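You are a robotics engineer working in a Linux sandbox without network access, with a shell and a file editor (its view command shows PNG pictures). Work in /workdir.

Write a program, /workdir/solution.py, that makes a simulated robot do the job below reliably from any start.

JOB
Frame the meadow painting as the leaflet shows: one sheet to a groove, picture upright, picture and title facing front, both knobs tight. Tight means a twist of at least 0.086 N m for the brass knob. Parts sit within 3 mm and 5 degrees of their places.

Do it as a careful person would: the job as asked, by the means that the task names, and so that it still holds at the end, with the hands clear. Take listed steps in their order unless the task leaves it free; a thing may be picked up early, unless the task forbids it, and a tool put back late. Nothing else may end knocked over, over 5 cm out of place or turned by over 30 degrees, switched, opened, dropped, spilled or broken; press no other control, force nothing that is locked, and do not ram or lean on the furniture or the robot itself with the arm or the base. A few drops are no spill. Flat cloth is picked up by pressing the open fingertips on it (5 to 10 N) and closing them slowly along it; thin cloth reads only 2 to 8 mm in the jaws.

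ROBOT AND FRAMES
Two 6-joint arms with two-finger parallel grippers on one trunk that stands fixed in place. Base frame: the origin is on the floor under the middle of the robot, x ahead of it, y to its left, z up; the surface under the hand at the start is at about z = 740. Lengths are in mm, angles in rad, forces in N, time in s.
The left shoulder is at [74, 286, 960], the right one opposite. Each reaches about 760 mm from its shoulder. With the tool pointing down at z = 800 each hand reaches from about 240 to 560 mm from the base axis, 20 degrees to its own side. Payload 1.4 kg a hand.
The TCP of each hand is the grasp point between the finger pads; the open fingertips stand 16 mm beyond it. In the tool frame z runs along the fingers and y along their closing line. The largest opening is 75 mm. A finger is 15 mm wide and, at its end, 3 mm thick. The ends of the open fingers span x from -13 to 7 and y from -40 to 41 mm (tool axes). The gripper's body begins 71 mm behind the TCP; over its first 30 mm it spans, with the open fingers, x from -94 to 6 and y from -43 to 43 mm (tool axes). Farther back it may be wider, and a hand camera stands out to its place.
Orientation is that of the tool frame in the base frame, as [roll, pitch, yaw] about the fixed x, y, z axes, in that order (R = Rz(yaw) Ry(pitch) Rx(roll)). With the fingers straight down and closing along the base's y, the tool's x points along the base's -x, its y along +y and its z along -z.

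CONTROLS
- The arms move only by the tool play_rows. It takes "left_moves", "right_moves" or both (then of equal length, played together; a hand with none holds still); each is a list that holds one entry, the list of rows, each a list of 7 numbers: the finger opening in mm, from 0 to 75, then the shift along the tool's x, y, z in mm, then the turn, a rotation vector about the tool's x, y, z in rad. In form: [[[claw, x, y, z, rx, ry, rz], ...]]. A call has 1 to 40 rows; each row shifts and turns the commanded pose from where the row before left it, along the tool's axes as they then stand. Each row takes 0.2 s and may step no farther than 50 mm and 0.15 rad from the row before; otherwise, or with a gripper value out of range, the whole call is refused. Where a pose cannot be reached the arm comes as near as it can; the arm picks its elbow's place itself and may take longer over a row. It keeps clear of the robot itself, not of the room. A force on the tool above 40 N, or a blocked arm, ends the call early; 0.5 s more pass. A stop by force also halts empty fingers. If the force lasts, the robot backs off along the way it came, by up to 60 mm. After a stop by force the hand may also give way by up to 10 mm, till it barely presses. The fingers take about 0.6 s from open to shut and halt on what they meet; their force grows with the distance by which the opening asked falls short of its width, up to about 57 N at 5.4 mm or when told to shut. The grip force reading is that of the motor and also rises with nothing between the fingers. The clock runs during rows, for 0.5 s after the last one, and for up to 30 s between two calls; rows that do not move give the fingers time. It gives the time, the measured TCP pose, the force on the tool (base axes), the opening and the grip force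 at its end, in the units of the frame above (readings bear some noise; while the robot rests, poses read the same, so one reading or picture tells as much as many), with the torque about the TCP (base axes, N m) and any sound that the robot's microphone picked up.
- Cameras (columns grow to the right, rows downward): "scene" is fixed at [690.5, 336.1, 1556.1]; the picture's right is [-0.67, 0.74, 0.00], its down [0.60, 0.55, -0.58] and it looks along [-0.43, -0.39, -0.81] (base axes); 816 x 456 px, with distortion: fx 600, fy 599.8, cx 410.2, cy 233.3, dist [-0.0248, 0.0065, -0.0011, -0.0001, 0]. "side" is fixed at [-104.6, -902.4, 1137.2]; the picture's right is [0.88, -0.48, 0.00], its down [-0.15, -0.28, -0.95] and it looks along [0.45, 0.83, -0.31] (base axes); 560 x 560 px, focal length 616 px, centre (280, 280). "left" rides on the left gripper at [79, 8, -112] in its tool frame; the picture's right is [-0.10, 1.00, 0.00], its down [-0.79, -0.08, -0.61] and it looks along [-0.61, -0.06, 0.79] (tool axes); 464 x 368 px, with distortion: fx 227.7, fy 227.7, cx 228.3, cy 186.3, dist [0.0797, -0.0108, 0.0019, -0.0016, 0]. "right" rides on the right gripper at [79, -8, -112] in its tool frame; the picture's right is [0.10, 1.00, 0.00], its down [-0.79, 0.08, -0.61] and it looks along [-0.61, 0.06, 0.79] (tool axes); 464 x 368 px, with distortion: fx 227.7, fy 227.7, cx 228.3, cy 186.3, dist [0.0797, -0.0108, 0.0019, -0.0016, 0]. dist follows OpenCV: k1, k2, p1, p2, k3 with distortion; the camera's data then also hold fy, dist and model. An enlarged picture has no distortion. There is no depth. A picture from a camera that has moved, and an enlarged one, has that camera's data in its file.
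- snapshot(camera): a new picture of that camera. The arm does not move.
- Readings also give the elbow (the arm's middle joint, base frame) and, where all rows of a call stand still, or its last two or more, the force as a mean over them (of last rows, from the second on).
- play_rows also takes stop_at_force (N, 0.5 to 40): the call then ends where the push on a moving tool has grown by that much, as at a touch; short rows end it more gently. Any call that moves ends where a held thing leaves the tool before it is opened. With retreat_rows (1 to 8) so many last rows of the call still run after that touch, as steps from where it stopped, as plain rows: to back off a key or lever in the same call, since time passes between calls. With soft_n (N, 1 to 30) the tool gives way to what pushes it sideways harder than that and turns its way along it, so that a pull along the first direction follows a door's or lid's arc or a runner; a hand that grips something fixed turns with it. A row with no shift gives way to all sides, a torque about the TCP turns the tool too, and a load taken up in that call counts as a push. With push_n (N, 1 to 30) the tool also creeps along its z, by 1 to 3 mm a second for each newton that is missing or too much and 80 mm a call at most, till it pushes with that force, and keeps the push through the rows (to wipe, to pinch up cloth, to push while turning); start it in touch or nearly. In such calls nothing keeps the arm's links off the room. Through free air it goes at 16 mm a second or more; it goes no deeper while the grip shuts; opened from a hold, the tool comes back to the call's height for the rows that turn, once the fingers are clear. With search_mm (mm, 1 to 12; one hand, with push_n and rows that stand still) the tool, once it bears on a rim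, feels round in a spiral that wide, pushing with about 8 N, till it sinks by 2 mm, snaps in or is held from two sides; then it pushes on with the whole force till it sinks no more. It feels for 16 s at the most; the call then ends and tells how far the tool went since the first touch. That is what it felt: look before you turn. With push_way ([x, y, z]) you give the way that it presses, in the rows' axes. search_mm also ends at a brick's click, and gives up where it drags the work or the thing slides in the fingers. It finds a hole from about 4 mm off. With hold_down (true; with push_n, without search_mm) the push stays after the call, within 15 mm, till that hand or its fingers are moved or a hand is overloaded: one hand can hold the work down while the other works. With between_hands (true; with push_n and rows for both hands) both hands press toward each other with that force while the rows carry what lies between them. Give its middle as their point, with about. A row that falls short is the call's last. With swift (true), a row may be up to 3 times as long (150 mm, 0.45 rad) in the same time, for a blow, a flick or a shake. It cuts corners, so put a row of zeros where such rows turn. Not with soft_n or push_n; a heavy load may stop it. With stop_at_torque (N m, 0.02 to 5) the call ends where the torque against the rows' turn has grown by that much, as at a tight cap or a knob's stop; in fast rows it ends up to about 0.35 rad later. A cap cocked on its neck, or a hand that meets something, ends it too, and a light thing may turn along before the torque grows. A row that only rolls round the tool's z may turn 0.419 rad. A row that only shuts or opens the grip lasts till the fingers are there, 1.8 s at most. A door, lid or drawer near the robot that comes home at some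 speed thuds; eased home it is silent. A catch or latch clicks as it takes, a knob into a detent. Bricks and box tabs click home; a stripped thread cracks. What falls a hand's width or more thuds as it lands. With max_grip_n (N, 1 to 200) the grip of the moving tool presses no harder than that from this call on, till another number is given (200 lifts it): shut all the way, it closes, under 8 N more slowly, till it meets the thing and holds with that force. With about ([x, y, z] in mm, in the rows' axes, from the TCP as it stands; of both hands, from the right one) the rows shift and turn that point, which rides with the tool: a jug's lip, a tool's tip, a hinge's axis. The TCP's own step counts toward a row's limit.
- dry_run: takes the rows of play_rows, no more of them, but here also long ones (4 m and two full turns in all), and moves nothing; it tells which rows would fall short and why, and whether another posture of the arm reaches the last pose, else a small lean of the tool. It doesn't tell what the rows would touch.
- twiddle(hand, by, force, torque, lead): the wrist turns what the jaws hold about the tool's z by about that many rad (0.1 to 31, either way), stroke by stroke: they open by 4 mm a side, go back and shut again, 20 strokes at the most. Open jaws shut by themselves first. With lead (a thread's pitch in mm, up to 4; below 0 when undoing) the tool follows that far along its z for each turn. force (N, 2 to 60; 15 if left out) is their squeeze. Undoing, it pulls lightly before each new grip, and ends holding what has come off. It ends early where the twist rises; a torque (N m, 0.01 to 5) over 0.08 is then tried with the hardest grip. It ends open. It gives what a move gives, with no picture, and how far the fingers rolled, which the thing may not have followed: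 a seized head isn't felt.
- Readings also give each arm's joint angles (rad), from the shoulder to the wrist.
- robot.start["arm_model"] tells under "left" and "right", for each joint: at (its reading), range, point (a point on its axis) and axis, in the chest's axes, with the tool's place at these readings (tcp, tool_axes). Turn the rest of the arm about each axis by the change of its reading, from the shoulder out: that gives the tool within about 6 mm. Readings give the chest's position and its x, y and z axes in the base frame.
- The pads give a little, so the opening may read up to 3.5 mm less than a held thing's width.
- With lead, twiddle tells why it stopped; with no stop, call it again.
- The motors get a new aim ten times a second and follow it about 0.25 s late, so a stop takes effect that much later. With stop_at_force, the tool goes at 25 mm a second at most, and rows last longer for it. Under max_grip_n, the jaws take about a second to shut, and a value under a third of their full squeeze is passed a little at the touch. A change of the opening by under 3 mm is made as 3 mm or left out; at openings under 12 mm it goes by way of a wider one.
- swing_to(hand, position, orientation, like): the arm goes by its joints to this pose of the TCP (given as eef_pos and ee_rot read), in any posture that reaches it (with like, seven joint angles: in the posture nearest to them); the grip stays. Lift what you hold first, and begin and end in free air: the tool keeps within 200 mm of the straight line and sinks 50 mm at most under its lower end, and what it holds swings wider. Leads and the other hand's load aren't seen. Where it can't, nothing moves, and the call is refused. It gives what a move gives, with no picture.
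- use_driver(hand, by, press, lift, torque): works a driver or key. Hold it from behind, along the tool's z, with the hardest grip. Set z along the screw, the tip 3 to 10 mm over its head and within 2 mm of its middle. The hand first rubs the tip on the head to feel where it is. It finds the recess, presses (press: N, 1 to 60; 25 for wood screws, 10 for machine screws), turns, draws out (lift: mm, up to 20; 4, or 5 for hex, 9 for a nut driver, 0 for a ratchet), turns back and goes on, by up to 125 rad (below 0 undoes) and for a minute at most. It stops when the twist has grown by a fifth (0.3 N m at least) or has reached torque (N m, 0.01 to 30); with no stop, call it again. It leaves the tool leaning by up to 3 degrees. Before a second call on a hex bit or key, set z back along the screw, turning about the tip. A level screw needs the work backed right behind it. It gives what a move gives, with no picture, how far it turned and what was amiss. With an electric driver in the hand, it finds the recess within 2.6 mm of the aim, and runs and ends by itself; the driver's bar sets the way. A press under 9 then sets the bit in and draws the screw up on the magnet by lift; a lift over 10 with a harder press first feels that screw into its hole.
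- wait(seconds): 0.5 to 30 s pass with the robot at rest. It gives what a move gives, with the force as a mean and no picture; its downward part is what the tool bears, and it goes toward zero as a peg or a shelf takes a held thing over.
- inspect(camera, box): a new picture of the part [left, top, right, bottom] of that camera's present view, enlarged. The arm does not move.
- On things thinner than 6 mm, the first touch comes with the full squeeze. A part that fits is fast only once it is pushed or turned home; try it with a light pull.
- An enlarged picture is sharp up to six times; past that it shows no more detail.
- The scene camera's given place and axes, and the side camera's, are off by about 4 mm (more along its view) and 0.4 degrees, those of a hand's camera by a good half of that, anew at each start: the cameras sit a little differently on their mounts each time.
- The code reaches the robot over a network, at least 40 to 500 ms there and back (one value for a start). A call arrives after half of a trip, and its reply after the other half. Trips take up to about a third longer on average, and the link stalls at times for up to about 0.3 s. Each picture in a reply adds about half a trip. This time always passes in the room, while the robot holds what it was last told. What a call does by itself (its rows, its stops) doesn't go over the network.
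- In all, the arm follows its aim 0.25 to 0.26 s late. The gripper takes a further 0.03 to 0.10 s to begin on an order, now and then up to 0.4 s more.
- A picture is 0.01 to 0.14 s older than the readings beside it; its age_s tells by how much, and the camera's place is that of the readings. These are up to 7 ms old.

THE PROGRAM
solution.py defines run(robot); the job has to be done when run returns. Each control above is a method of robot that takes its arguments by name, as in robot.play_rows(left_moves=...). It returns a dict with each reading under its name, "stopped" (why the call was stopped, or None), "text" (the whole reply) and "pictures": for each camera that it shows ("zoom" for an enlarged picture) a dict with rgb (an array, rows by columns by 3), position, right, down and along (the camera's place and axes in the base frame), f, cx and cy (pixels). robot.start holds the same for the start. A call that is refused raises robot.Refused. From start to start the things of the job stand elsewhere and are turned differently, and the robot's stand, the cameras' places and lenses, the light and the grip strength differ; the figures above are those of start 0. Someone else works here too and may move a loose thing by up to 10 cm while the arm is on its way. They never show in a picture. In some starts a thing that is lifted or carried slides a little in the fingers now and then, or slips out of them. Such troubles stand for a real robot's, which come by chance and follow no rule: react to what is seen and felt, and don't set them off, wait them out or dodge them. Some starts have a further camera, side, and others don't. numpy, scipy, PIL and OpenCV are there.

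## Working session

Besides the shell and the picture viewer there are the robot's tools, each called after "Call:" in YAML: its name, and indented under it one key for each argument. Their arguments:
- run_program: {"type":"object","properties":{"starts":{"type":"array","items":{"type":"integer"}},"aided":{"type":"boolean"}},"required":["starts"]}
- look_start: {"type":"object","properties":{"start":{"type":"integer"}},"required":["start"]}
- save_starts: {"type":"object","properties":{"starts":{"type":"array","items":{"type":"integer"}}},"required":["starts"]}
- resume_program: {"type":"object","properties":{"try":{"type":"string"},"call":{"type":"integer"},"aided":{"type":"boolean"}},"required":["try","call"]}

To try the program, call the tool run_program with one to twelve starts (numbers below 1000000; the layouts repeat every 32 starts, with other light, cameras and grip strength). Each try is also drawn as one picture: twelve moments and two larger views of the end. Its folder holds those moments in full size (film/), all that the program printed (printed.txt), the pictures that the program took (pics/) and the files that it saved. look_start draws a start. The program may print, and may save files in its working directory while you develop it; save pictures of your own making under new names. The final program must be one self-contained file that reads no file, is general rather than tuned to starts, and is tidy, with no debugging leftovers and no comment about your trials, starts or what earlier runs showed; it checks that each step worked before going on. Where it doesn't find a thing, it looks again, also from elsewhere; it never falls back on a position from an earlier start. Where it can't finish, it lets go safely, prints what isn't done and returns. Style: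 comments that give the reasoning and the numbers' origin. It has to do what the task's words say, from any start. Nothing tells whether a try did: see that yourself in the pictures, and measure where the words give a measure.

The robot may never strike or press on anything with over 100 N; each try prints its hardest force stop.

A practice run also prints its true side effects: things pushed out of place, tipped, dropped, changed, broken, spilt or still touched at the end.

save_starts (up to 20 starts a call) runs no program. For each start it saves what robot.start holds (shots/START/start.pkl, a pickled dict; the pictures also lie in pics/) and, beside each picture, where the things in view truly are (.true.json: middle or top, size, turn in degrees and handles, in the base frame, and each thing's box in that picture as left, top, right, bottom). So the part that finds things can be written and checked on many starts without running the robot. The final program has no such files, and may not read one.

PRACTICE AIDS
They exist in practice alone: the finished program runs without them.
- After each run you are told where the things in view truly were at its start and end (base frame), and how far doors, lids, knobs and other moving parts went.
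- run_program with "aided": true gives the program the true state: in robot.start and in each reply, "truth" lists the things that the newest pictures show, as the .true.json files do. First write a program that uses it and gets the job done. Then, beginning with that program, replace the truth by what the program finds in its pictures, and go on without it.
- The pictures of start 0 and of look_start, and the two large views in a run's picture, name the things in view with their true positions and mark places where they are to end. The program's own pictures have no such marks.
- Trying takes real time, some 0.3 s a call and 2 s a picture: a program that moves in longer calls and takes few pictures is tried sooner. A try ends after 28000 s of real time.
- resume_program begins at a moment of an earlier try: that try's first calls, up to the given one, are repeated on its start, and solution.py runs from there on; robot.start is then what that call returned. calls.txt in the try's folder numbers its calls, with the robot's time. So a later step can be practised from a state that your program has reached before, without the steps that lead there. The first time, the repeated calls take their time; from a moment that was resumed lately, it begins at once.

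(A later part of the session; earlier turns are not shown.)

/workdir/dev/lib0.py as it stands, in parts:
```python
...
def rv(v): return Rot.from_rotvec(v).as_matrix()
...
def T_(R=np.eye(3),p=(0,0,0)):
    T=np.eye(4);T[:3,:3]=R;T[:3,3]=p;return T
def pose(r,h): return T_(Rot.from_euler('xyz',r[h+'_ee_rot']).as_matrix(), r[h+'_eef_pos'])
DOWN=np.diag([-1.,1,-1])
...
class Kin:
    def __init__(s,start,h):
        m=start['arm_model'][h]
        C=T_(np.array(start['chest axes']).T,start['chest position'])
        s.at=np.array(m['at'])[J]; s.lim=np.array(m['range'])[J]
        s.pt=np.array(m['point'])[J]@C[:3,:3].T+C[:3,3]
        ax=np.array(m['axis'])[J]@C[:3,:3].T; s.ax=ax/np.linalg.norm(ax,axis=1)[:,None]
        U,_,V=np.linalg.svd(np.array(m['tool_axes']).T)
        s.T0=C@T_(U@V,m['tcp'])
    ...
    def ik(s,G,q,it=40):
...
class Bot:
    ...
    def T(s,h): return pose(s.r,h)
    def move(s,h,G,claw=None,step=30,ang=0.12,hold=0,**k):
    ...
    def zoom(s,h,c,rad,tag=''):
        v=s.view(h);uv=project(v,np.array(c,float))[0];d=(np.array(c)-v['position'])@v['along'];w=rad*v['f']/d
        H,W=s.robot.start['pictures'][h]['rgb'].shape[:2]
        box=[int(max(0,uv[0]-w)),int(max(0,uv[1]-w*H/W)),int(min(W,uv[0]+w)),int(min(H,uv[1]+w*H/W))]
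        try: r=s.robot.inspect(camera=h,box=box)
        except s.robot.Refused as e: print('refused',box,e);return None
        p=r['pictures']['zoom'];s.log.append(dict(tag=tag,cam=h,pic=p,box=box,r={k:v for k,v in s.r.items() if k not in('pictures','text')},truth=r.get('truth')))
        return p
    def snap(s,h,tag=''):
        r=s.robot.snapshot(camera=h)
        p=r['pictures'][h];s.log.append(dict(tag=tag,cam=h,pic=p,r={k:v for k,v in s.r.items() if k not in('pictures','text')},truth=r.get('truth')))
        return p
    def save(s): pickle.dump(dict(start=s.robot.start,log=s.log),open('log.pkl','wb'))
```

View /workdir/m0.png

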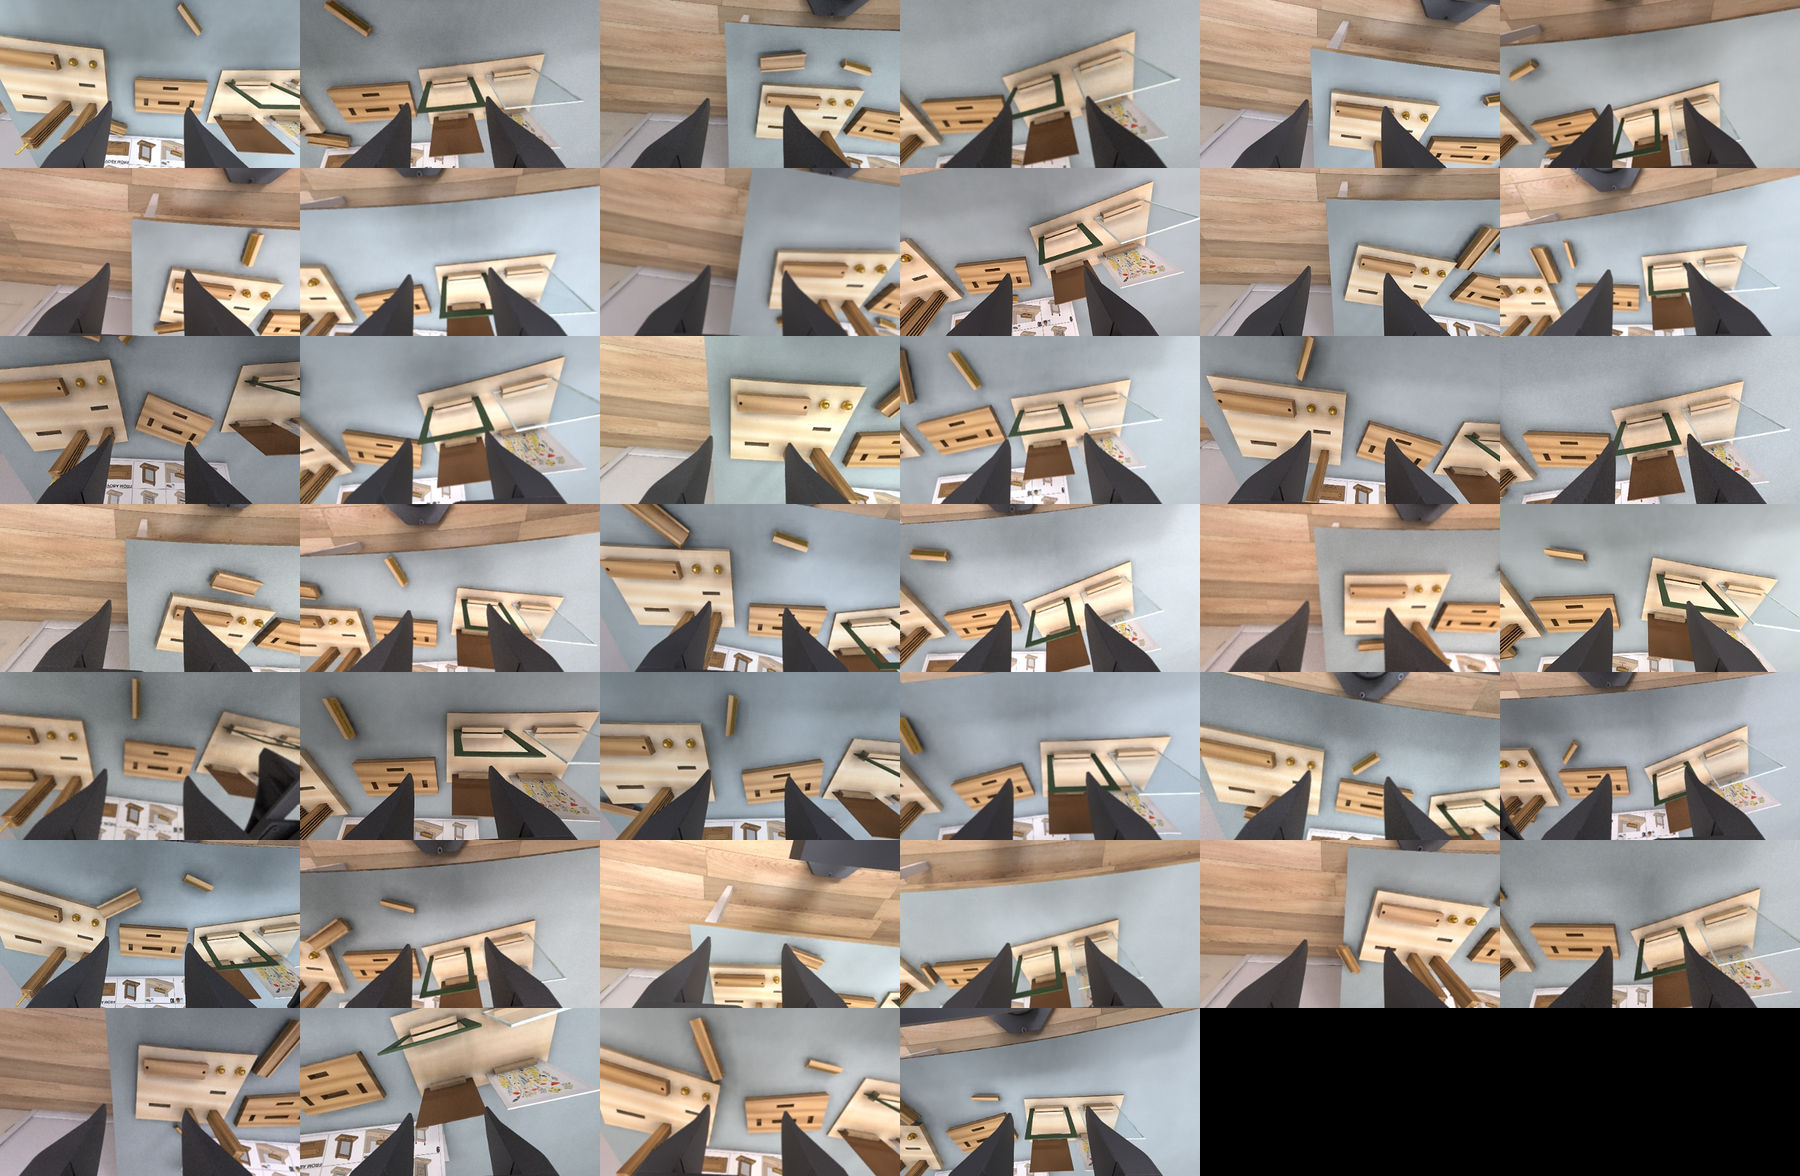

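```bash
mkdir -p /workdir/dev/src; cd /workdir/dev/src; cat > a_geom.py <<'EOF'
import itertools

import cv2
import numpy as np
from scipy.spatial import ConvexHull
from scipy.spatial.transform import Rotation

DEG = np.pi / 180
X, Y, Z = np.eye(3)


# ---------------------------------------------------------------------------
# Rigid poses: 4 x 4 matrices, lengths in mm
# ---------------------------------------------------------------------------

def rot(vector):
    return cv2.Rodrigues(np.asarray(vector, float))[0]


def rotvec(matrix):
    return Rotation.from_matrix(matrix[:3, :3]).as_rotvec()


def frame(rotation=np.eye(3), position=(0, 0, 0)):
    pose = np.eye(4)
    pose[:3, :3], pose[:3, 3] = rotation, position
    return pose


def shift(x=0.0, y=0.0, z=0.0):
    return frame(position=(x, y, z))


def turn(axis, degrees):
    return frame(rot(np.asarray(axis) * degrees * DEG))


def inv(pose):
    return frame(pose[:3, :3].T, -pose[:3, :3].T @ pose[:3, 3])


def twist(six):
    return frame(rot(six[3:]), six[:3])


def untwist(pose):
    return np.r_[pose[:3, 3], rotvec(pose)]


def carry(pose, points):
    return np.asarray(points, float) @ pose[:3, :3].T + pose[:3, 3]


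def unit(vector):
    return vector / np.linalg.norm(vector, axis=-1, keepdims=True)


def heading(pose):
    """Turn about the vertical in degrees."""
    return np.arctan2(pose[1, 0], pose[0, 0]) / DEG


def lean(pose):
    """Angle between the pose's z and the vertical in degrees."""
    return np.arccos(np.clip(pose[2, 2], -1, 1)) / DEG


def level(x, y, z, degrees=0.0):
    return shift(x, y, z) @ turn(Z, degrees)


def apart(a, b):
    """Distance (mm) and angle (degrees) between two poses."""
    six = untwist(inv(a) @ b)
    return np.linalg.norm(six[:3]), np.linalg.norm(six[3:]) / DEG


def blend(a, b, part):
    """The pose that lies `part` of the straight way from a to b."""
    return frame(a[:3, :3] @ rot(part * rotvec(inv(a) @ b)), a[:3, 3] + part * (b[:3, 3] - a[:3, 3]))


def spread(mm, degrees):
    """Square root of a pose's covariance, from standard deviations along and about its own axes."""
    return np.diag(np.r_[np.broadcast_to(mm, 3), np.broadcast_to(degrees, 3) * DEG])


class Shape:
    """A body as the cameras see it (edges, round outlines) and as it blocks (convex solids)."""

    def __init__(self):
        self.edges, self.rods, self.solids, self.corners = [], [], [], []

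    def solid(self, points):
        hull = ConvexHull(points)
        self.solids.append(np.unique(hull.equations.round(6), axis=0))
        self.corners.append(np.asarray(points, float)[hull.vertices])
        return self

    def line(self, *points):
        self.edges += [(a, b) for a, b in zip(points, points[1:])]
        return self

    def block(self, xs, ys, zs):
        return self.solid(list(itertools.product(xs, ys, zs)))

    def box(self, xs, ys, zs):
        for z in zs:
            self.rim(xs, ys, z)
        for x, y in itertools.product(xs, ys):
            self.line((x, y, zs[0]), (x, y, zs[1]))
        return self.block(xs, ys, zs)

    def rim(self, xs, ys, z):
        (a, b), (c, d) = xs, ys
        return self.line((a, c, z), (b, c, z), (b, d, z), (a, d, z), (a, c, z))

    def profile(self, outline, ys):
        """Edges of an outline in x and z that is drawn out along y."""
        for y in ys:
            self.line(*[(x, y, z) for x, z in outline + outline[:1]])
        for x, z in outline:
            self.line((x, ys[0], z), (x, ys[1], z))
        return self

    def ring(self, x, y, z, radius, sides=16):
        # The chords straddle the circle, so that on average they lie on it.
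        reach = radius * 1.5 / (0.5 + np.cos(np.pi / sides))
        angles = np.linspace(0, 2 * np.pi, sides + 1)
        return self.line(*[(x + reach * np.cos(a), y + reach * np.sin(a), z) for a in angles])

    def rod(self, x, y, zs, radius):
        self.rods.append((x, y, zs, radius))
        angles = np.arange(12) * np.pi / 6
        return self.solid([(x + radius * np.cos(a), y + radius * np.sin(a), z) for a in angles for z in zs])

    def outline(self, eye):
        """All straight edges, with the two outlines that each rod has for an eye at that place."""
        edges = list(self.edges)
        for x, y, zs, radius in self.rods:
            to_eye = eye[:2] - (x, y)
            far = np.linalg.norm(to_eye)
            if far > 1.5 * radius:
                for side in (-1, 1):
                    a = np.arctan2(to_eye[1], to_eye[0]) + side * np.arccos(radius / far)
                    edges.append([(x + radius * np.cos(a), y + radius * np.sin(a), z) for z in zs])
        return np.array(edges, float).reshape(-1, 2, 3)

    def hides(self, points, eye, grow=-0.15):
        """Which of the points lie behind this body for the eye (all in the body's frame)."""
        hidden = np.zeros(len(points), bool)
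        for planes in self.solids:
            outside = points @ planes[:, :3].T + planes[:, 3] - grow
            rate = (eye - points) @ planes[:, :3].T
            cut = -outside / np.where(np.abs(rate) < 1e-9, 1e-9, rate)
            enter = np.where(rate <= -1e-9, cut, 0).max(axis=1)
            leave = np.where(rate > -1e-9, cut, 1).min(axis=1)
            hidden |= (leave > np.maximum(enter, 0)) & (enter < 1)
        return hidden

    def gap(self, points):
        """Distance of each point from this body (a lower bound; below 0 inside)."""
        return np.min([(points @ p[:, :3].T + p[:, 3]).max(axis=1) for p in self.solids], axis=0)


def span(middle, size):
    return middle - size / 2, middle + size / 2
EOF
cat > c_vision.py <<'EOF'


# ---------------------------------------------------------------------------
# Seeing: the edges of the shapes are fitted to the edges in the pictures
# ---------------------------------------------------------------------------

class Picture:
    """One picture, freed of distortion, with its edges sorted by direction."""

    BINS = 12

    def __init__(self, data):
        rgb = np.ascontiguousarray(data["rgb"])
        # OpenCV counts from the middle of the first pixel, the cameras from its corner.
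        self.f, self.middle = data["f"], np.array([data["cx"], data["cy"]]) - 0.5
        if "dist" in data:
            def matrix(fy):
                return np.array([[self.f, 0, self.middle[0]], [0, fy, self.middle[1]], [0, 0, 1]])
            maps = cv2.initUndistortRectifyMap(matrix(data["fy"]), np.asarray(data["dist"], float), None,
                                               matrix(self.f), rgb.shape[1::-1], cv2.CV_32FC1)
            rgb = cv2.remap(rgb, *maps, cv2.INTER_CUBIC, borderMode=cv2.BORDER_REPLICATE)
        self.rgb, self.size = rgb, np.array(rgb.shape[1::-1])
        axes = np.c_[data["right"], data["down"], data["along"]]
        self.pose = frame(Rotation.from_matrix(axes).as_matrix(), data["position"])
        # The root of the brightness gives edges in the shade the same weight as those in the light.
        self.tone = cv2.GaussianBlur(np.sqrt(rgb.astype(np.float32) * 255), (0, 0), 0.8)
        self._distances = None

    def pixels(self, points):
        return self.middle + self.f * points[..., :2] / np.maximum(points[..., 2:], 1.0)

    def rays(self, pixels):
        flat = (np.asarray(pixels, float) - self.middle) / self.f
        return np.concatenate([flat, np.ones_like(flat[..., :1])], axis=-1)

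    def shows(self, pixels, border=3):
        return np.all((pixels >= border) & (pixels <= self.size - 1 - border), axis=-1)

    def sample(self, image, pixels):
        pixels = pixels.astype(np.float32)
        return cv2.remap(image, pixels[..., 0], pixels[..., 1], cv2.INTER_LINEAR, borderMode=cv2.BORDER_REPLICATE)

    def distances(self):
        """For each direction of the normal, every pixel's distance from the next such edge."""
        if self._distances is None:
            smooth = cv2.GaussianBlur(self.tone, (0, 0), 0.7)
            gx, gy = (cv2.Sobel(smooth, cv2.CV_32F, *d) for d in ((1, 0), (0, 1)))
            xx, yy, xy = (gx * gx).sum(2), (gy * gy).sum(2), (gx * gy).sum(2)
            angle = 0.5 * np.arctan2(2 * xy, xx - yy)
            strength = np.sqrt(xx + yy) / 8
            floor = max(EDGE_FLOOR, 2.5 * float(np.median(strength)))
            dx, dy = ((strength * f(angle) * 50).astype(np.int16) for f in (np.cos, np.sin))
            found = cv2.Canny(dx, dy, floor * 50, floor * 100, L2gradient=True) > 0
            maps = []
            for k in range(self.BINS):
                alike = np.cos(2 * (angle - k * np.pi / self.BINS)) > np.cos(2 * 16 * DEG)
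                far = cv2.distanceTransform((~(found & alike)).astype(np.uint8), cv2.DIST_L2, 3)
                maps.append(np.pad(np.minimum(far, 255), 1, constant_values=255))
            self._distances = np.array(maps, np.float32)
        return self._distances


EDGE_FLOOR = 1.6  # tone per pixel; the wood's grain stays under it


def place(poses, chain):
    """A chain is a list of poses and names of poses, each given in the frame of the one before."""
    pose = np.eye(4)
    for link in chain:
        pose = pose @ (poses[link] if isinstance(link, str) else link)
    return pose


class View:
    """A picture, the chain of its camera, the bodies to fit (name: shape, chain) and those that only hide."""

    def __init__(self, picture, camera, bodies, screens=()):
        self.picture, self.camera, self.bodies, self.screens = picture, camera, bodies, list(screens)

    def trace(self, poses, spacing):
        """Pick points on all edges that this view should show."""
        picture, camera = self.picture, place(poses, self.camera)
        blockers = [(shape, inv(place(poses, chain)) @ camera, grow)
                    for group, grow in ((self.bodies.values(), -0.15), (self.screens, 0.6)) for shape, chain in group]
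        self.points, names, normals = {}, [], []
        for name, (shape, chain) in self.bodies.items():
            to_camera = inv(camera) @ place(poses, chain)
            edges = shape.outline(inv(to_camera)[:3, 3])
            ends = carry(to_camera, edges)
            ahead = ends[..., 2].min(axis=1) > 15
            edges, way = edges[ahead], np.diff(picture.pixels(ends[ahead]), axis=1)[:, 0]
            length = np.linalg.norm(way, axis=1)
            counts = np.where(length < 1.5, 0, np.clip(np.round(length / spacing), 1, 400)).astype(int)
            index = np.repeat(np.arange(len(edges)), counts)
            part = np.concatenate([(np.arange(n) + 0.5) / max(n, 1) for n in counts] + [[]])[:, None]
            points = edges[index, 0] * (1 - part) + edges[index, 1] * part
            inside = picture.shows(picture.pixels(carry(to_camera, points)))
            points, index = points[inside], index[inside]
            seen, clear = carry(to_camera, points), np.ones(len(points), bool)
            for blocker, to_body, grow in blockers:
                clear[clear] = ~blocker.hides(carry(to_body, seen[clear]), to_body[:3, 3], grow)
            self.points[name] = points[clear]
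            names += [name] * int(clear.sum())
            normals.append(unit(way[index[clear]])[:, ::-1] * (1, -1))
        self.names, self.normals = np.array(names), np.concatenate(normals)

    def project(self, poses):
        to_camera = inv(place(poses, self.camera))
        return self.picture.pixels(np.concatenate(
            [carry(to_camera @ place(poses, chain), self.points[name]) for name, (_, chain) in self.bodies.items()]))

    def match(self, pixels, reach):
        """Offset along the normal from each point to the most fitting edge, and that edge's weight."""
        if not len(pixels):
            return np.zeros(0), np.zeros(0)
        steps = np.arange(-2 * reach - 2, 2 * reach + 2.1, 0.5)
        across = pixels[:, None] + steps[:, None] * self.normals[:, None]
        along = self.normals[:, None, ::-1] * (1, -1)
        tone = np.mean([self.picture.sample(self.picture.tone, across + t * along) for t in (-2, -1, 0, 1, 2)], axis=0)
        slope = np.linalg.norm(tone[:, 2:] - tone[:, :-2], axis=2)
        before, at, after = slope[:, :-2], slope[:, 1:-1], slope[:, 2:]
        steps = steps[2:-2]
        worth = at ** 2 / (at ** 2 + (2 * EDGE_FLOOR) ** 2)
        score = np.where((at >= before) & (at > after), worth * at ** 0.25, 0) * np.exp(-0.5 * (steps / reach) ** 2)
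        row, best = np.arange(len(pixels)), score.argmax(axis=1)
        bend = np.minimum(before - 2 * at + after, -1e-6)[row, best]
        offset = steps[best] + 0.5 * np.clip(0.5 * (before - after)[row, best] / bend, -1, 1)
        return offset, np.where(score[row, best] > 0, worth[row, best], 0)


class Fit:
    """Finds the free poses at which the views' bodies lie on the pictures' edges.

    `free` gives for each such pose the square root of its covariance, so that
    the unknowns z count in standard deviations and |z|^2 is their prior.
    """

    def __init__(self, poses, free, views):
        self.prior, self.views = poses, views
        self.free = {name: root[:, np.abs(root).any(axis=0)] for name, root in free.items()}
        ends = np.cumsum([0] + [root.shape[1] for root in self.free.values()])
        self.slots = {name: slice(a, b) for name, a, b in zip(self.free, ends, ends[1:])}
        self.z = np.zeros(ends[-1])
        self.covariance = np.eye(ends[-1])
        self.support, self.count = {}, {}

    def poses(self, z=None):
        z = self.z if z is None else z
        return {**self.prior, **{name: self.prior[name] @ twist(root @ z[self.slots[name]])
                                 for name, root in self.free.items()}}

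    def __getitem__(self, name):
        return self.poses()[name]

    def linearise(self, spacing):
        """Pixels of all edge points, and their derivatives by z."""
        poses = self.poses()
        nudged = [self.poses(self.z + 1e-3 * step) for step in np.eye(len(self.z))]
        found = []
        for view in self.views:
            view.trace(poses, spacing)
            pixels = view.project(poses)
            found.append((pixels, np.stack([(view.project(p) - pixels) / 1e-3 for p in nudged], axis=2)))
        return found

    def search(self, samples=3000):
        """Anneal a swarm of guesses from the prior down to about two pixels."""
        random, found = np.random.default_rng(0), self.linearise(5)
        total = sum(len(pixels) for pixels, _ in found)
        if total < 6:
            return self
        picks = [random.random(len(pixels)) < 260 / total for pixels, _ in found]
        rates = np.concatenate([rate[pick] for (_, rate), pick in zip(found, picks)])
        _, sizes, modes = np.linalg.svd(rates.reshape(-1, len(self.z)) / np.sqrt(len(rates)), full_matrices=False)

        def scores(swarm, width):
            total = np.zeros(len(swarm))
            for view, (pixels, rate), pick in zip(self.views, found, picks):
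                normals, (w, h) = view.normals[pick], view.picture.size
                bins = np.round(np.arctan2(normals[:, 1], normals[:, 0]) / np.pi * Picture.BINS).astype(int)
                u, v = (np.clip(pixels[pick, k] + 1.5 + (swarm - self.z) @ rate[pick, k].T, 0, limit + 1).astype(int)
                        for k, limit in ((0, w), (1, h)))
                far = view.picture.distances()[bins % Picture.BINS, v, u]
                # A point that has left the picture speaks neither for nor against the guess.
                total += np.where(far == 255, 0.2, 1 / (1 + (far / width) ** 2)).sum(axis=1)
            return total / len(rates) - 0.004 * (swarm ** 2).sum(axis=1)

        swarm = np.r_[[self.z], self.z + 1.2 * random.standard_normal((3 * samples, len(self.z)))]
        width = max(2.0, sizes[0] / 7)
        for left in range(int(np.log(width / 1.5) / np.log(1.45)) + 2, -1, -1):
            ranked = swarm[np.argsort(-scores(swarm, width))]
            # Guesses that are nearly alike count once, so that rival solutions stay alive.
            cells = np.round(ranked[:samples // 2] @ modes.T * sizes / (2 * width))
            best = ranked[np.sort(np.unique(cells, axis=0, return_index=True)[1])[:8 + 8 * left]]
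            stride = np.minimum(0.6, width / np.maximum(sizes, 1e-6))
            noise = random.standard_normal((samples, len(sizes))) * stride * random.uniform(0.2, 1.2, (samples, 1))
            swarm = np.r_[best, best[random.integers(len(best), size=samples)] + noise @ modes]
            width = max(1.5, width / 1.45)
        self.z = best[0]
        return self

    def refine(self, reaches=(3, 2, 1.5, 1.2)):
        """Robust Gauss-Newton steps on the distances from the points to the nearest edges."""
        for reach in reaches:
            found = self.linearise(6)
            rate = np.concatenate([np.einsum("nk,nkd->nd", v.normals, r) for v, (_, r) in zip(self.views, found)])
            offset, worth = np.concatenate([v.match(p, reach) for v, (p, _) in zip(self.views, found)], axis=1)
            step = np.zeros(len(self.z))
            for _ in range(6):
                weight = worth / (1 + ((offset - rate @ step) / (0.5 * reach)) ** 2) ** 2
                information = np.eye(len(step)) + rate.T @ (rate * weight[:, None])
                step = np.linalg.solve(information, rate.T @ (weight * offset) - self.z)
            self.z = self.z + step
        self.covariance = np.linalg.inv(information)
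        names = np.concatenate([view.names for view in self.views])
        met = (np.abs(offset - rate @ step) < 1.0) & (worth > 0.3)
        for name in {name for view in self.views for name in view.bodies}:
            self.count[name] = int(met[names == name].sum())
            self.support[name] = self.count[name] / max(1, int((names == name).sum()))
        return self

    def solve(self):
        return self.search().refine()

    def root(self, name):
        """Square root of the covariance that is left for a free pose."""
        slot = self.slots[name]
        return self.free[name] @ np.linalg.cholesky(self.covariance[slot, slot])
EOF
cd ..; cat > dv.py <<'EOF'
# dev helpers (exec after the src files)
import pickle,time,json,sys,os
from PIL import Image,ImageDraw
np.set_printoptions(precision=2, suppress=True, linewidth=200)
def overlay(view,poses,scale=1,text='',col=None):
    view.trace(poses,5);px=view.project(poses)
    im=cv2.resize(view.picture.rgb,None,fx=scale,fy=scale,interpolation=cv2.INTER_CUBIC)
    off,w=view.match(px,1.2)
    for p,o,k in zip(px,off,w):
        c=(0,200,0) if abs(o)<1 and k>0.3 else (255,0,0)
        cv2.circle(im,(int(round((p[0]+.5)*scale*4-2)),int(round((p[1]+.5)*scale*4-2))),3,col or c,-1,cv2.LINE_AA,2)
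    cv2.putText(im,text,(3,14),0,0.45,(0,0,255),1,cv2.LINE_AA)
    return im
def mont(ims,out='m0.png',cols=3,w=None):
    ims=[Image.fromarray(i) if not isinstance(i,Image.Image) else i for i in ims]
    if w: ims=[i.resize((w,int(i.height*w/i.width)),Image.LANCZOS) for i in ims]
    cw=max(i.width for i in ims);ch=max(i.height for i in ims);rows=(len(ims)+cols-1)//cols
    W=Image.new('RGB',(cw*cols,ch*rows))
    for k,i in enumerate(ims): W.paste(i,((k%cols)*cw,(k//cols)*ch))
    W.save(out)
def rpose(r,h): return frame(Rotation.from_euler('xyz',r[h+'_ee_rot']).as_matrix(), r[h+'_eef_pos'])
def six(T): s=untwist(T); return np.r_[s[:3],s[3:]/DEG]
def tpose(t,dz=0): return level(t['centre'][0],t['centre'][1],t['centre'][2]+dz,t['yaw']+90)
def fit_dims(make,dims,fits,rounds=4,sig=None):
    """make(dims)->{name:shape}; fits: list of Fit. Joint GN on dims with per-fit poses marginalised."""
    keys=[k for k in dims if sig is None or k in sig];d0=dict(dims)
    for it in range(rounds):
        reach=[3,2,1.5,1.2,1.2,1.2,1.2,1.2][min(it,7)]
        H=np.diag([1/(sig[k] if sig else 1.)**2 for k in keys]);g=H@np.array([d0[k]-dims[k] for k in keys])
        shp=make(dims);alt=[make({**dims,k:dims[k]+0.01}) for k in keys]
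        for F in fits:
            for v in F.views: v.bodies={n:(shp.get(n.rstrip('0123456789'),s),c) for n,(s,c) in v.bodies.items()}
            F.refine((reach,));found=F.linearise(4);poses=F.poses();A=[];B=[];O=[];W=[]
            for v,(px,rate) in zip(F.views,found):
                if not len(px): continue
                o,w=v.match(px,reach);D=np.zeros((len(px),len(keys)));base=dict(v.points)
                for n,(s,c) in v.bodies.items():
                    b=n.rstrip('0123456789')
                    if b not in shp or not len(base[n]): continue
                    eye=(inv(place(poses,c))@place(poses,v.camera))[:3,3];E=s.outline(eye);P=base[n];d=E[:,1]-E[:,0]
                    t=np.clip(np.einsum('nek,ek->ne',P[:,None]-E[:,0],d)/np.maximum((d*d).sum(1),1e-9),0,1)
                    e=np.linalg.norm(P[:,None]-E[:,0]-t[...,None]*d,axis=2).argmin(1);t=t[np.arange(len(P)),e][:,None]
                    for j,a in enumerate(alt):
                        E2=a[b].outline(eye);v.points[n]=E2[e,0]*(1-t)+E2[e,1]*t
                        D[:,j]+=((v.project(poses)-px)*v.normals).sum(1)/0.01
                    v.points[n]=base[n]
                A.append(np.einsum('nk,nkd->nd',v.normals,rate));B.append(D);O.append(o);W.append(w/(1+(o/(0.6*reach))**2)**2)
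            if not A: continue
            A,B,O,W=map(np.concatenate,(A,B,O,W))
            Haa=np.eye(A.shape[1])+A.T@(A*W[:,None]);Hab=A.T@(B*W[:,None]);ga=A.T@(W*O)-F.z
            H+=B.T@(B*W[:,None])-Hab.T@np.linalg.solve(Haa,Hab);g+=B.T@(W*O)-Hab.T@np.linalg.solve(Haa,ga)
        st=np.linalg.solve(H,g);sd=np.sqrt(np.diag(np.linalg.inv(H)))
        dims={**dims,**{k:dims[k]+s for k,s in zip(keys,st)}}
    print(' '.join(f'{k}={dims[k]:.2f}({s:.2f})' for k,s in zip(keys,sd)))
    return dims
EOF
cd ..; cat > dev/t2.py <<'EOF'
for f in ('src/a_geom','src/c_vision','dv'): exec(open(f'dev/{f}.py').read())
D=dict(mx=14,my=64,ma=22.5,mb=12.5,sx=14,sa=10.5,sb=61,tx=-29.5,ta=8.5,tb=41,h=21)
def make(d):
    s=Shape().box(span(0,96),span(0,190),(-d['h'],0))
    for k in (-1,1): s.rim(span(d['mx'],d['ma']),span(k*d['my'],d['mb']),0)
    s.rim(span(d['sx'],d['sa']),span(0,d['sb']),0).rim(span(d['tx'],d['ta']),span(0,d['tb']),0)
    return {'foot':s}
L=pickle.load(open('runs/005_start0/log.pkl','rb'))['log']
fits=[];ims=[]
for k in (0,1,2,3,4,5,6,7,8,10):
    e=L[k];p=Picture(e['pic']);H=rpose(e['r'],'right');M=inv(H)@p.pose
    t=time.time()
    F=Fit(dict(hand=H,foot=level(380,-136,762,2)),dict(hand=spread(6,3)),[View(p,['hand',M],{'foot':(make(D)['foot'],['foot'])})]).solve()
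    print(k,H[:3,3],six(inv(H)@F['hand']),F.support,F.count,round(time.time()-t,2))
    fits.append(F)
D=fit_dims(make,D,[fits[i] for i in (1,5,7,0)],6)
mont([overlay(F.views[0],F.poses()) for F in fits[:8]],cols=4)
EOF
python3 dev/t2.py
```

```text
0 [ 419.1 -135.7  872.3] [ 3.25 -7.44 -1.9   2.5   3.52  1.36] {'foot': 1.0} {'foot': 181} 0.15
1 [ 419.1 -135.7  872.3] [ 2.75 -7.65 -1.77  2.4   3.75  1.36] {'foot': 0.9504643962848297} {'foot': 307} 0.17
2 [ 419.1 -135.7  872.3] [ 4.9  -4.87  1.62  4.03  2.53  0.97] {'foot': 0.9553571428571429} {'foot': 107} 0.16
3 [ 419.1 -135.7  872.3] [ 5.61 -6.82  5.98  3.34  1.11  1.71] {'foot': 0.8764044943820225} {'foot': 156} 0.14
4 [ 419.1 -135.7  872.3] [ 2.3  -7.96  1.01  2.    3.77  1.38] {'foot': 0.7686567164179104} {'foot': 103} 0.14
5 [ 419.1 -135.7  872.3] [ 2.86 -7.76 -1.83  2.38  3.71  1.35] {'foot': 0.9759450171821306} {'foot': 284} 0.16
6 [ 301.2 -138.   957.9] [  3.32 -11.97   5.58   3.76   3.25   0.56] {'foot': 0.9726027397260274} {'foot': 142} 0.09
7 [ 301.2 -138.   957.9] [  2.68 -14.98   5.46   2.98   3.48   0.43] {'foot': 0.9422492401215805} {'foot': 310} 0.17
8 [ 327.8 -199.3 1027.5] [ 4.19 -5.9   3.06  2.68  4.26  0.64] {'foot': 0.8702290076335878} {'foot': 114} 0.08
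10 [ 437.5 -289.7 1018.6] [ 4.72 -0.93  1.57  0.49  4.39  1.23] {'foot': 0.9494949494949495} {'foot': 94} 0.1
mx=14.02(0.07) my=64.12(0.05) ma=22.74(0.14) mb=12.72(0.10) sx=14.13(0.05) sa=10.67(0.09) sb=60.80(0.20) tx=-29.04(0.05) ta=8.75(0.08) tb=40.84(0.18) h=20.25(0.14)
```

View /workdir/m0.png

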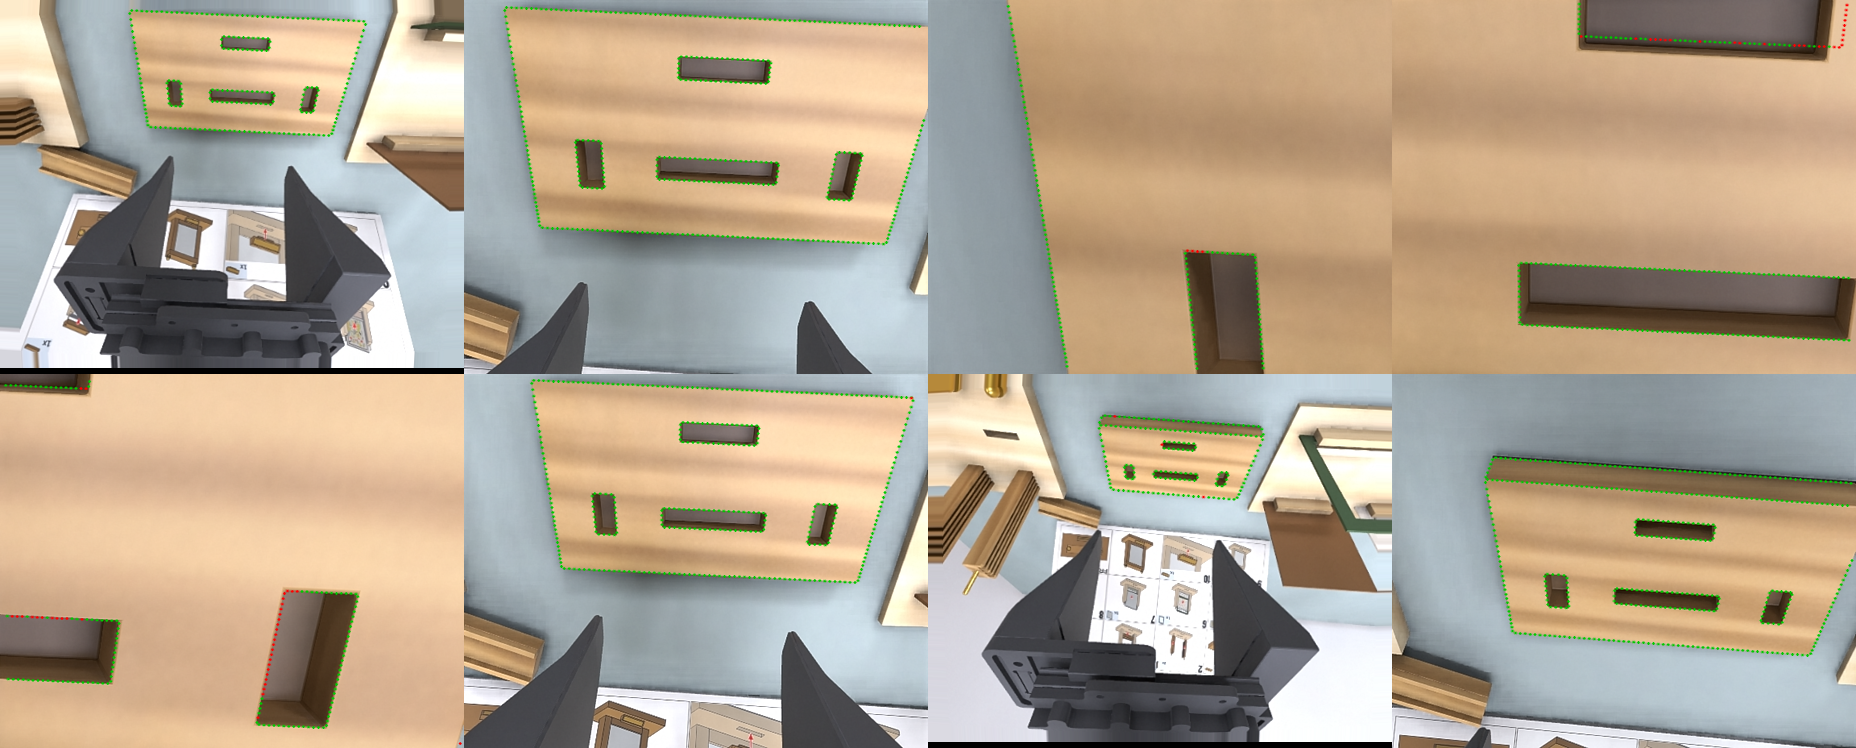

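```bash
cd /workdir
cat >> dev/lib0.py <<'EOF'
def look_pose(b,h,eye,target,rolls=range(-120,121,15)):
    """tool pose that puts the camera at eye with the target in the upper half of the picture"""
    M=b.cam[h][0];best=None
    eye=np.array(eye,float);d=np.array(target)-eye;d/=np.linalg.norm(d)
    for up in (0.45,0.3,0.6):
      dc=np.array([0,-up,1.]);dc/=np.linalg.norm(dc);dt=M[:3,:3]@dc
      R0=Rot.align_vectors([d],[DOWN@dt])[0].as_matrix()@DOWN
      for a in rolls:
        R=rv(d*np.radians(a))@R0;G=T_(R,eye-R@M[:3,3])
        q,m=b.K[h].ik(G,b.K[h].at)
        sc=min(m,0.2)-abs(a)*0.001-abs(up-0.45)*0.2
        if m>0.04 and (best is None or sc>best[0]): best=(sc,G)
    return None if best is None else best[1]
def look(b,h,eye,target,zmin=0):
    G=look_pose(b,h,eye,target)
    if G is None or G[2,3]<zmin: print('no pose',h,eye,None if G is None else G[:3,3]);return False
    print('look',h,eye,G[:3,3],G[:3,2])
    b.move(h,G,hold=1);return True
EOF
cat dev/lib0.py > solution.py; cat >> solution.py <<'EOF'
def run(robot):
    b=Bot(robot);tr={}
    for t in robot.start['truth']: tr.setdefault(t['name'],[]).append(np.array(t['centre']))
    print(tr)
    for h in ('left','right'):
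        for w in (75,40,20,0):
            b.move(h,b.cmd[h],claw=w,hold=4);b.snap(h,f'finger{w}');b.zoom(h,(b.T(h)@[0,0,-10,1])[:3],60,f'finger{w}')
            print(h,w,b.r[h+'_gripper_width'],b.r[h+'_grip_force'])
        b.move(h,b.cmd[h],claw=75,hold=3)
    for c in ('scene','side'):
        for h in ('left','right'): b.zoom(c,(b.T(h)@[-20,0,-70,1])[:3],170,'hand')
    for c in ('scene','side'):
        b.zoom(c,tr['bottom rail'][0],75,'rail');b.zoom(c,tr['title block'][0],50,'title')
        b.zoom(c,tr['frame parts board'][0]+(0,0,70),230,'board');b.zoom(c,tr['sheet rack'][0]+(0,0,60),200,'rack')
        b.zoom(c,tr['top rail'][0],90,'top');b.zoom(c,tr['frame upright'][0]+(0,-35,80),70,'uptop');b.zoom(c,tr['window mount'][0]+(0,0,-50),80,'slot')
    rk=tr['sheet rack'][0]
    for e in [(-200,0,330),(-100,-150,330),(-100,200,330),(0,0,380)]:
        if look(b,'left',rk+e,rk+(0,0,40),930):
            b.snap('left','rack');b.zoom('left',rk+(0,0,40),190,'rack');b.zoom('left',tr['window mount'][0]+(0,0,-50),80,'slot')
    b.move('left',T_(DOWN,(270,300,1000)))
    bd=tr['frame parts board'][0]
    for e in [(-200,0,330),(-100,200,340),(0,170,380),(-30,0,400)]:
        if look(b,'right',bd+e,bd+(0,0,40),980):
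            b.snap('right','board');b.zoom('right',bd+(0,0,40),190,'board');b.zoom('right',tr['frame upright'][0]+(0,-20,75),60,'uptop');b.zoom('right',tr['top rail'][0],110,'top')
            b.zoom('right',tr['bottom rail'][0],85,'rail');b.zoom('right',tr['title block'][0],70,'title')
    b.save()
EOF
```

```text
(no output)
```

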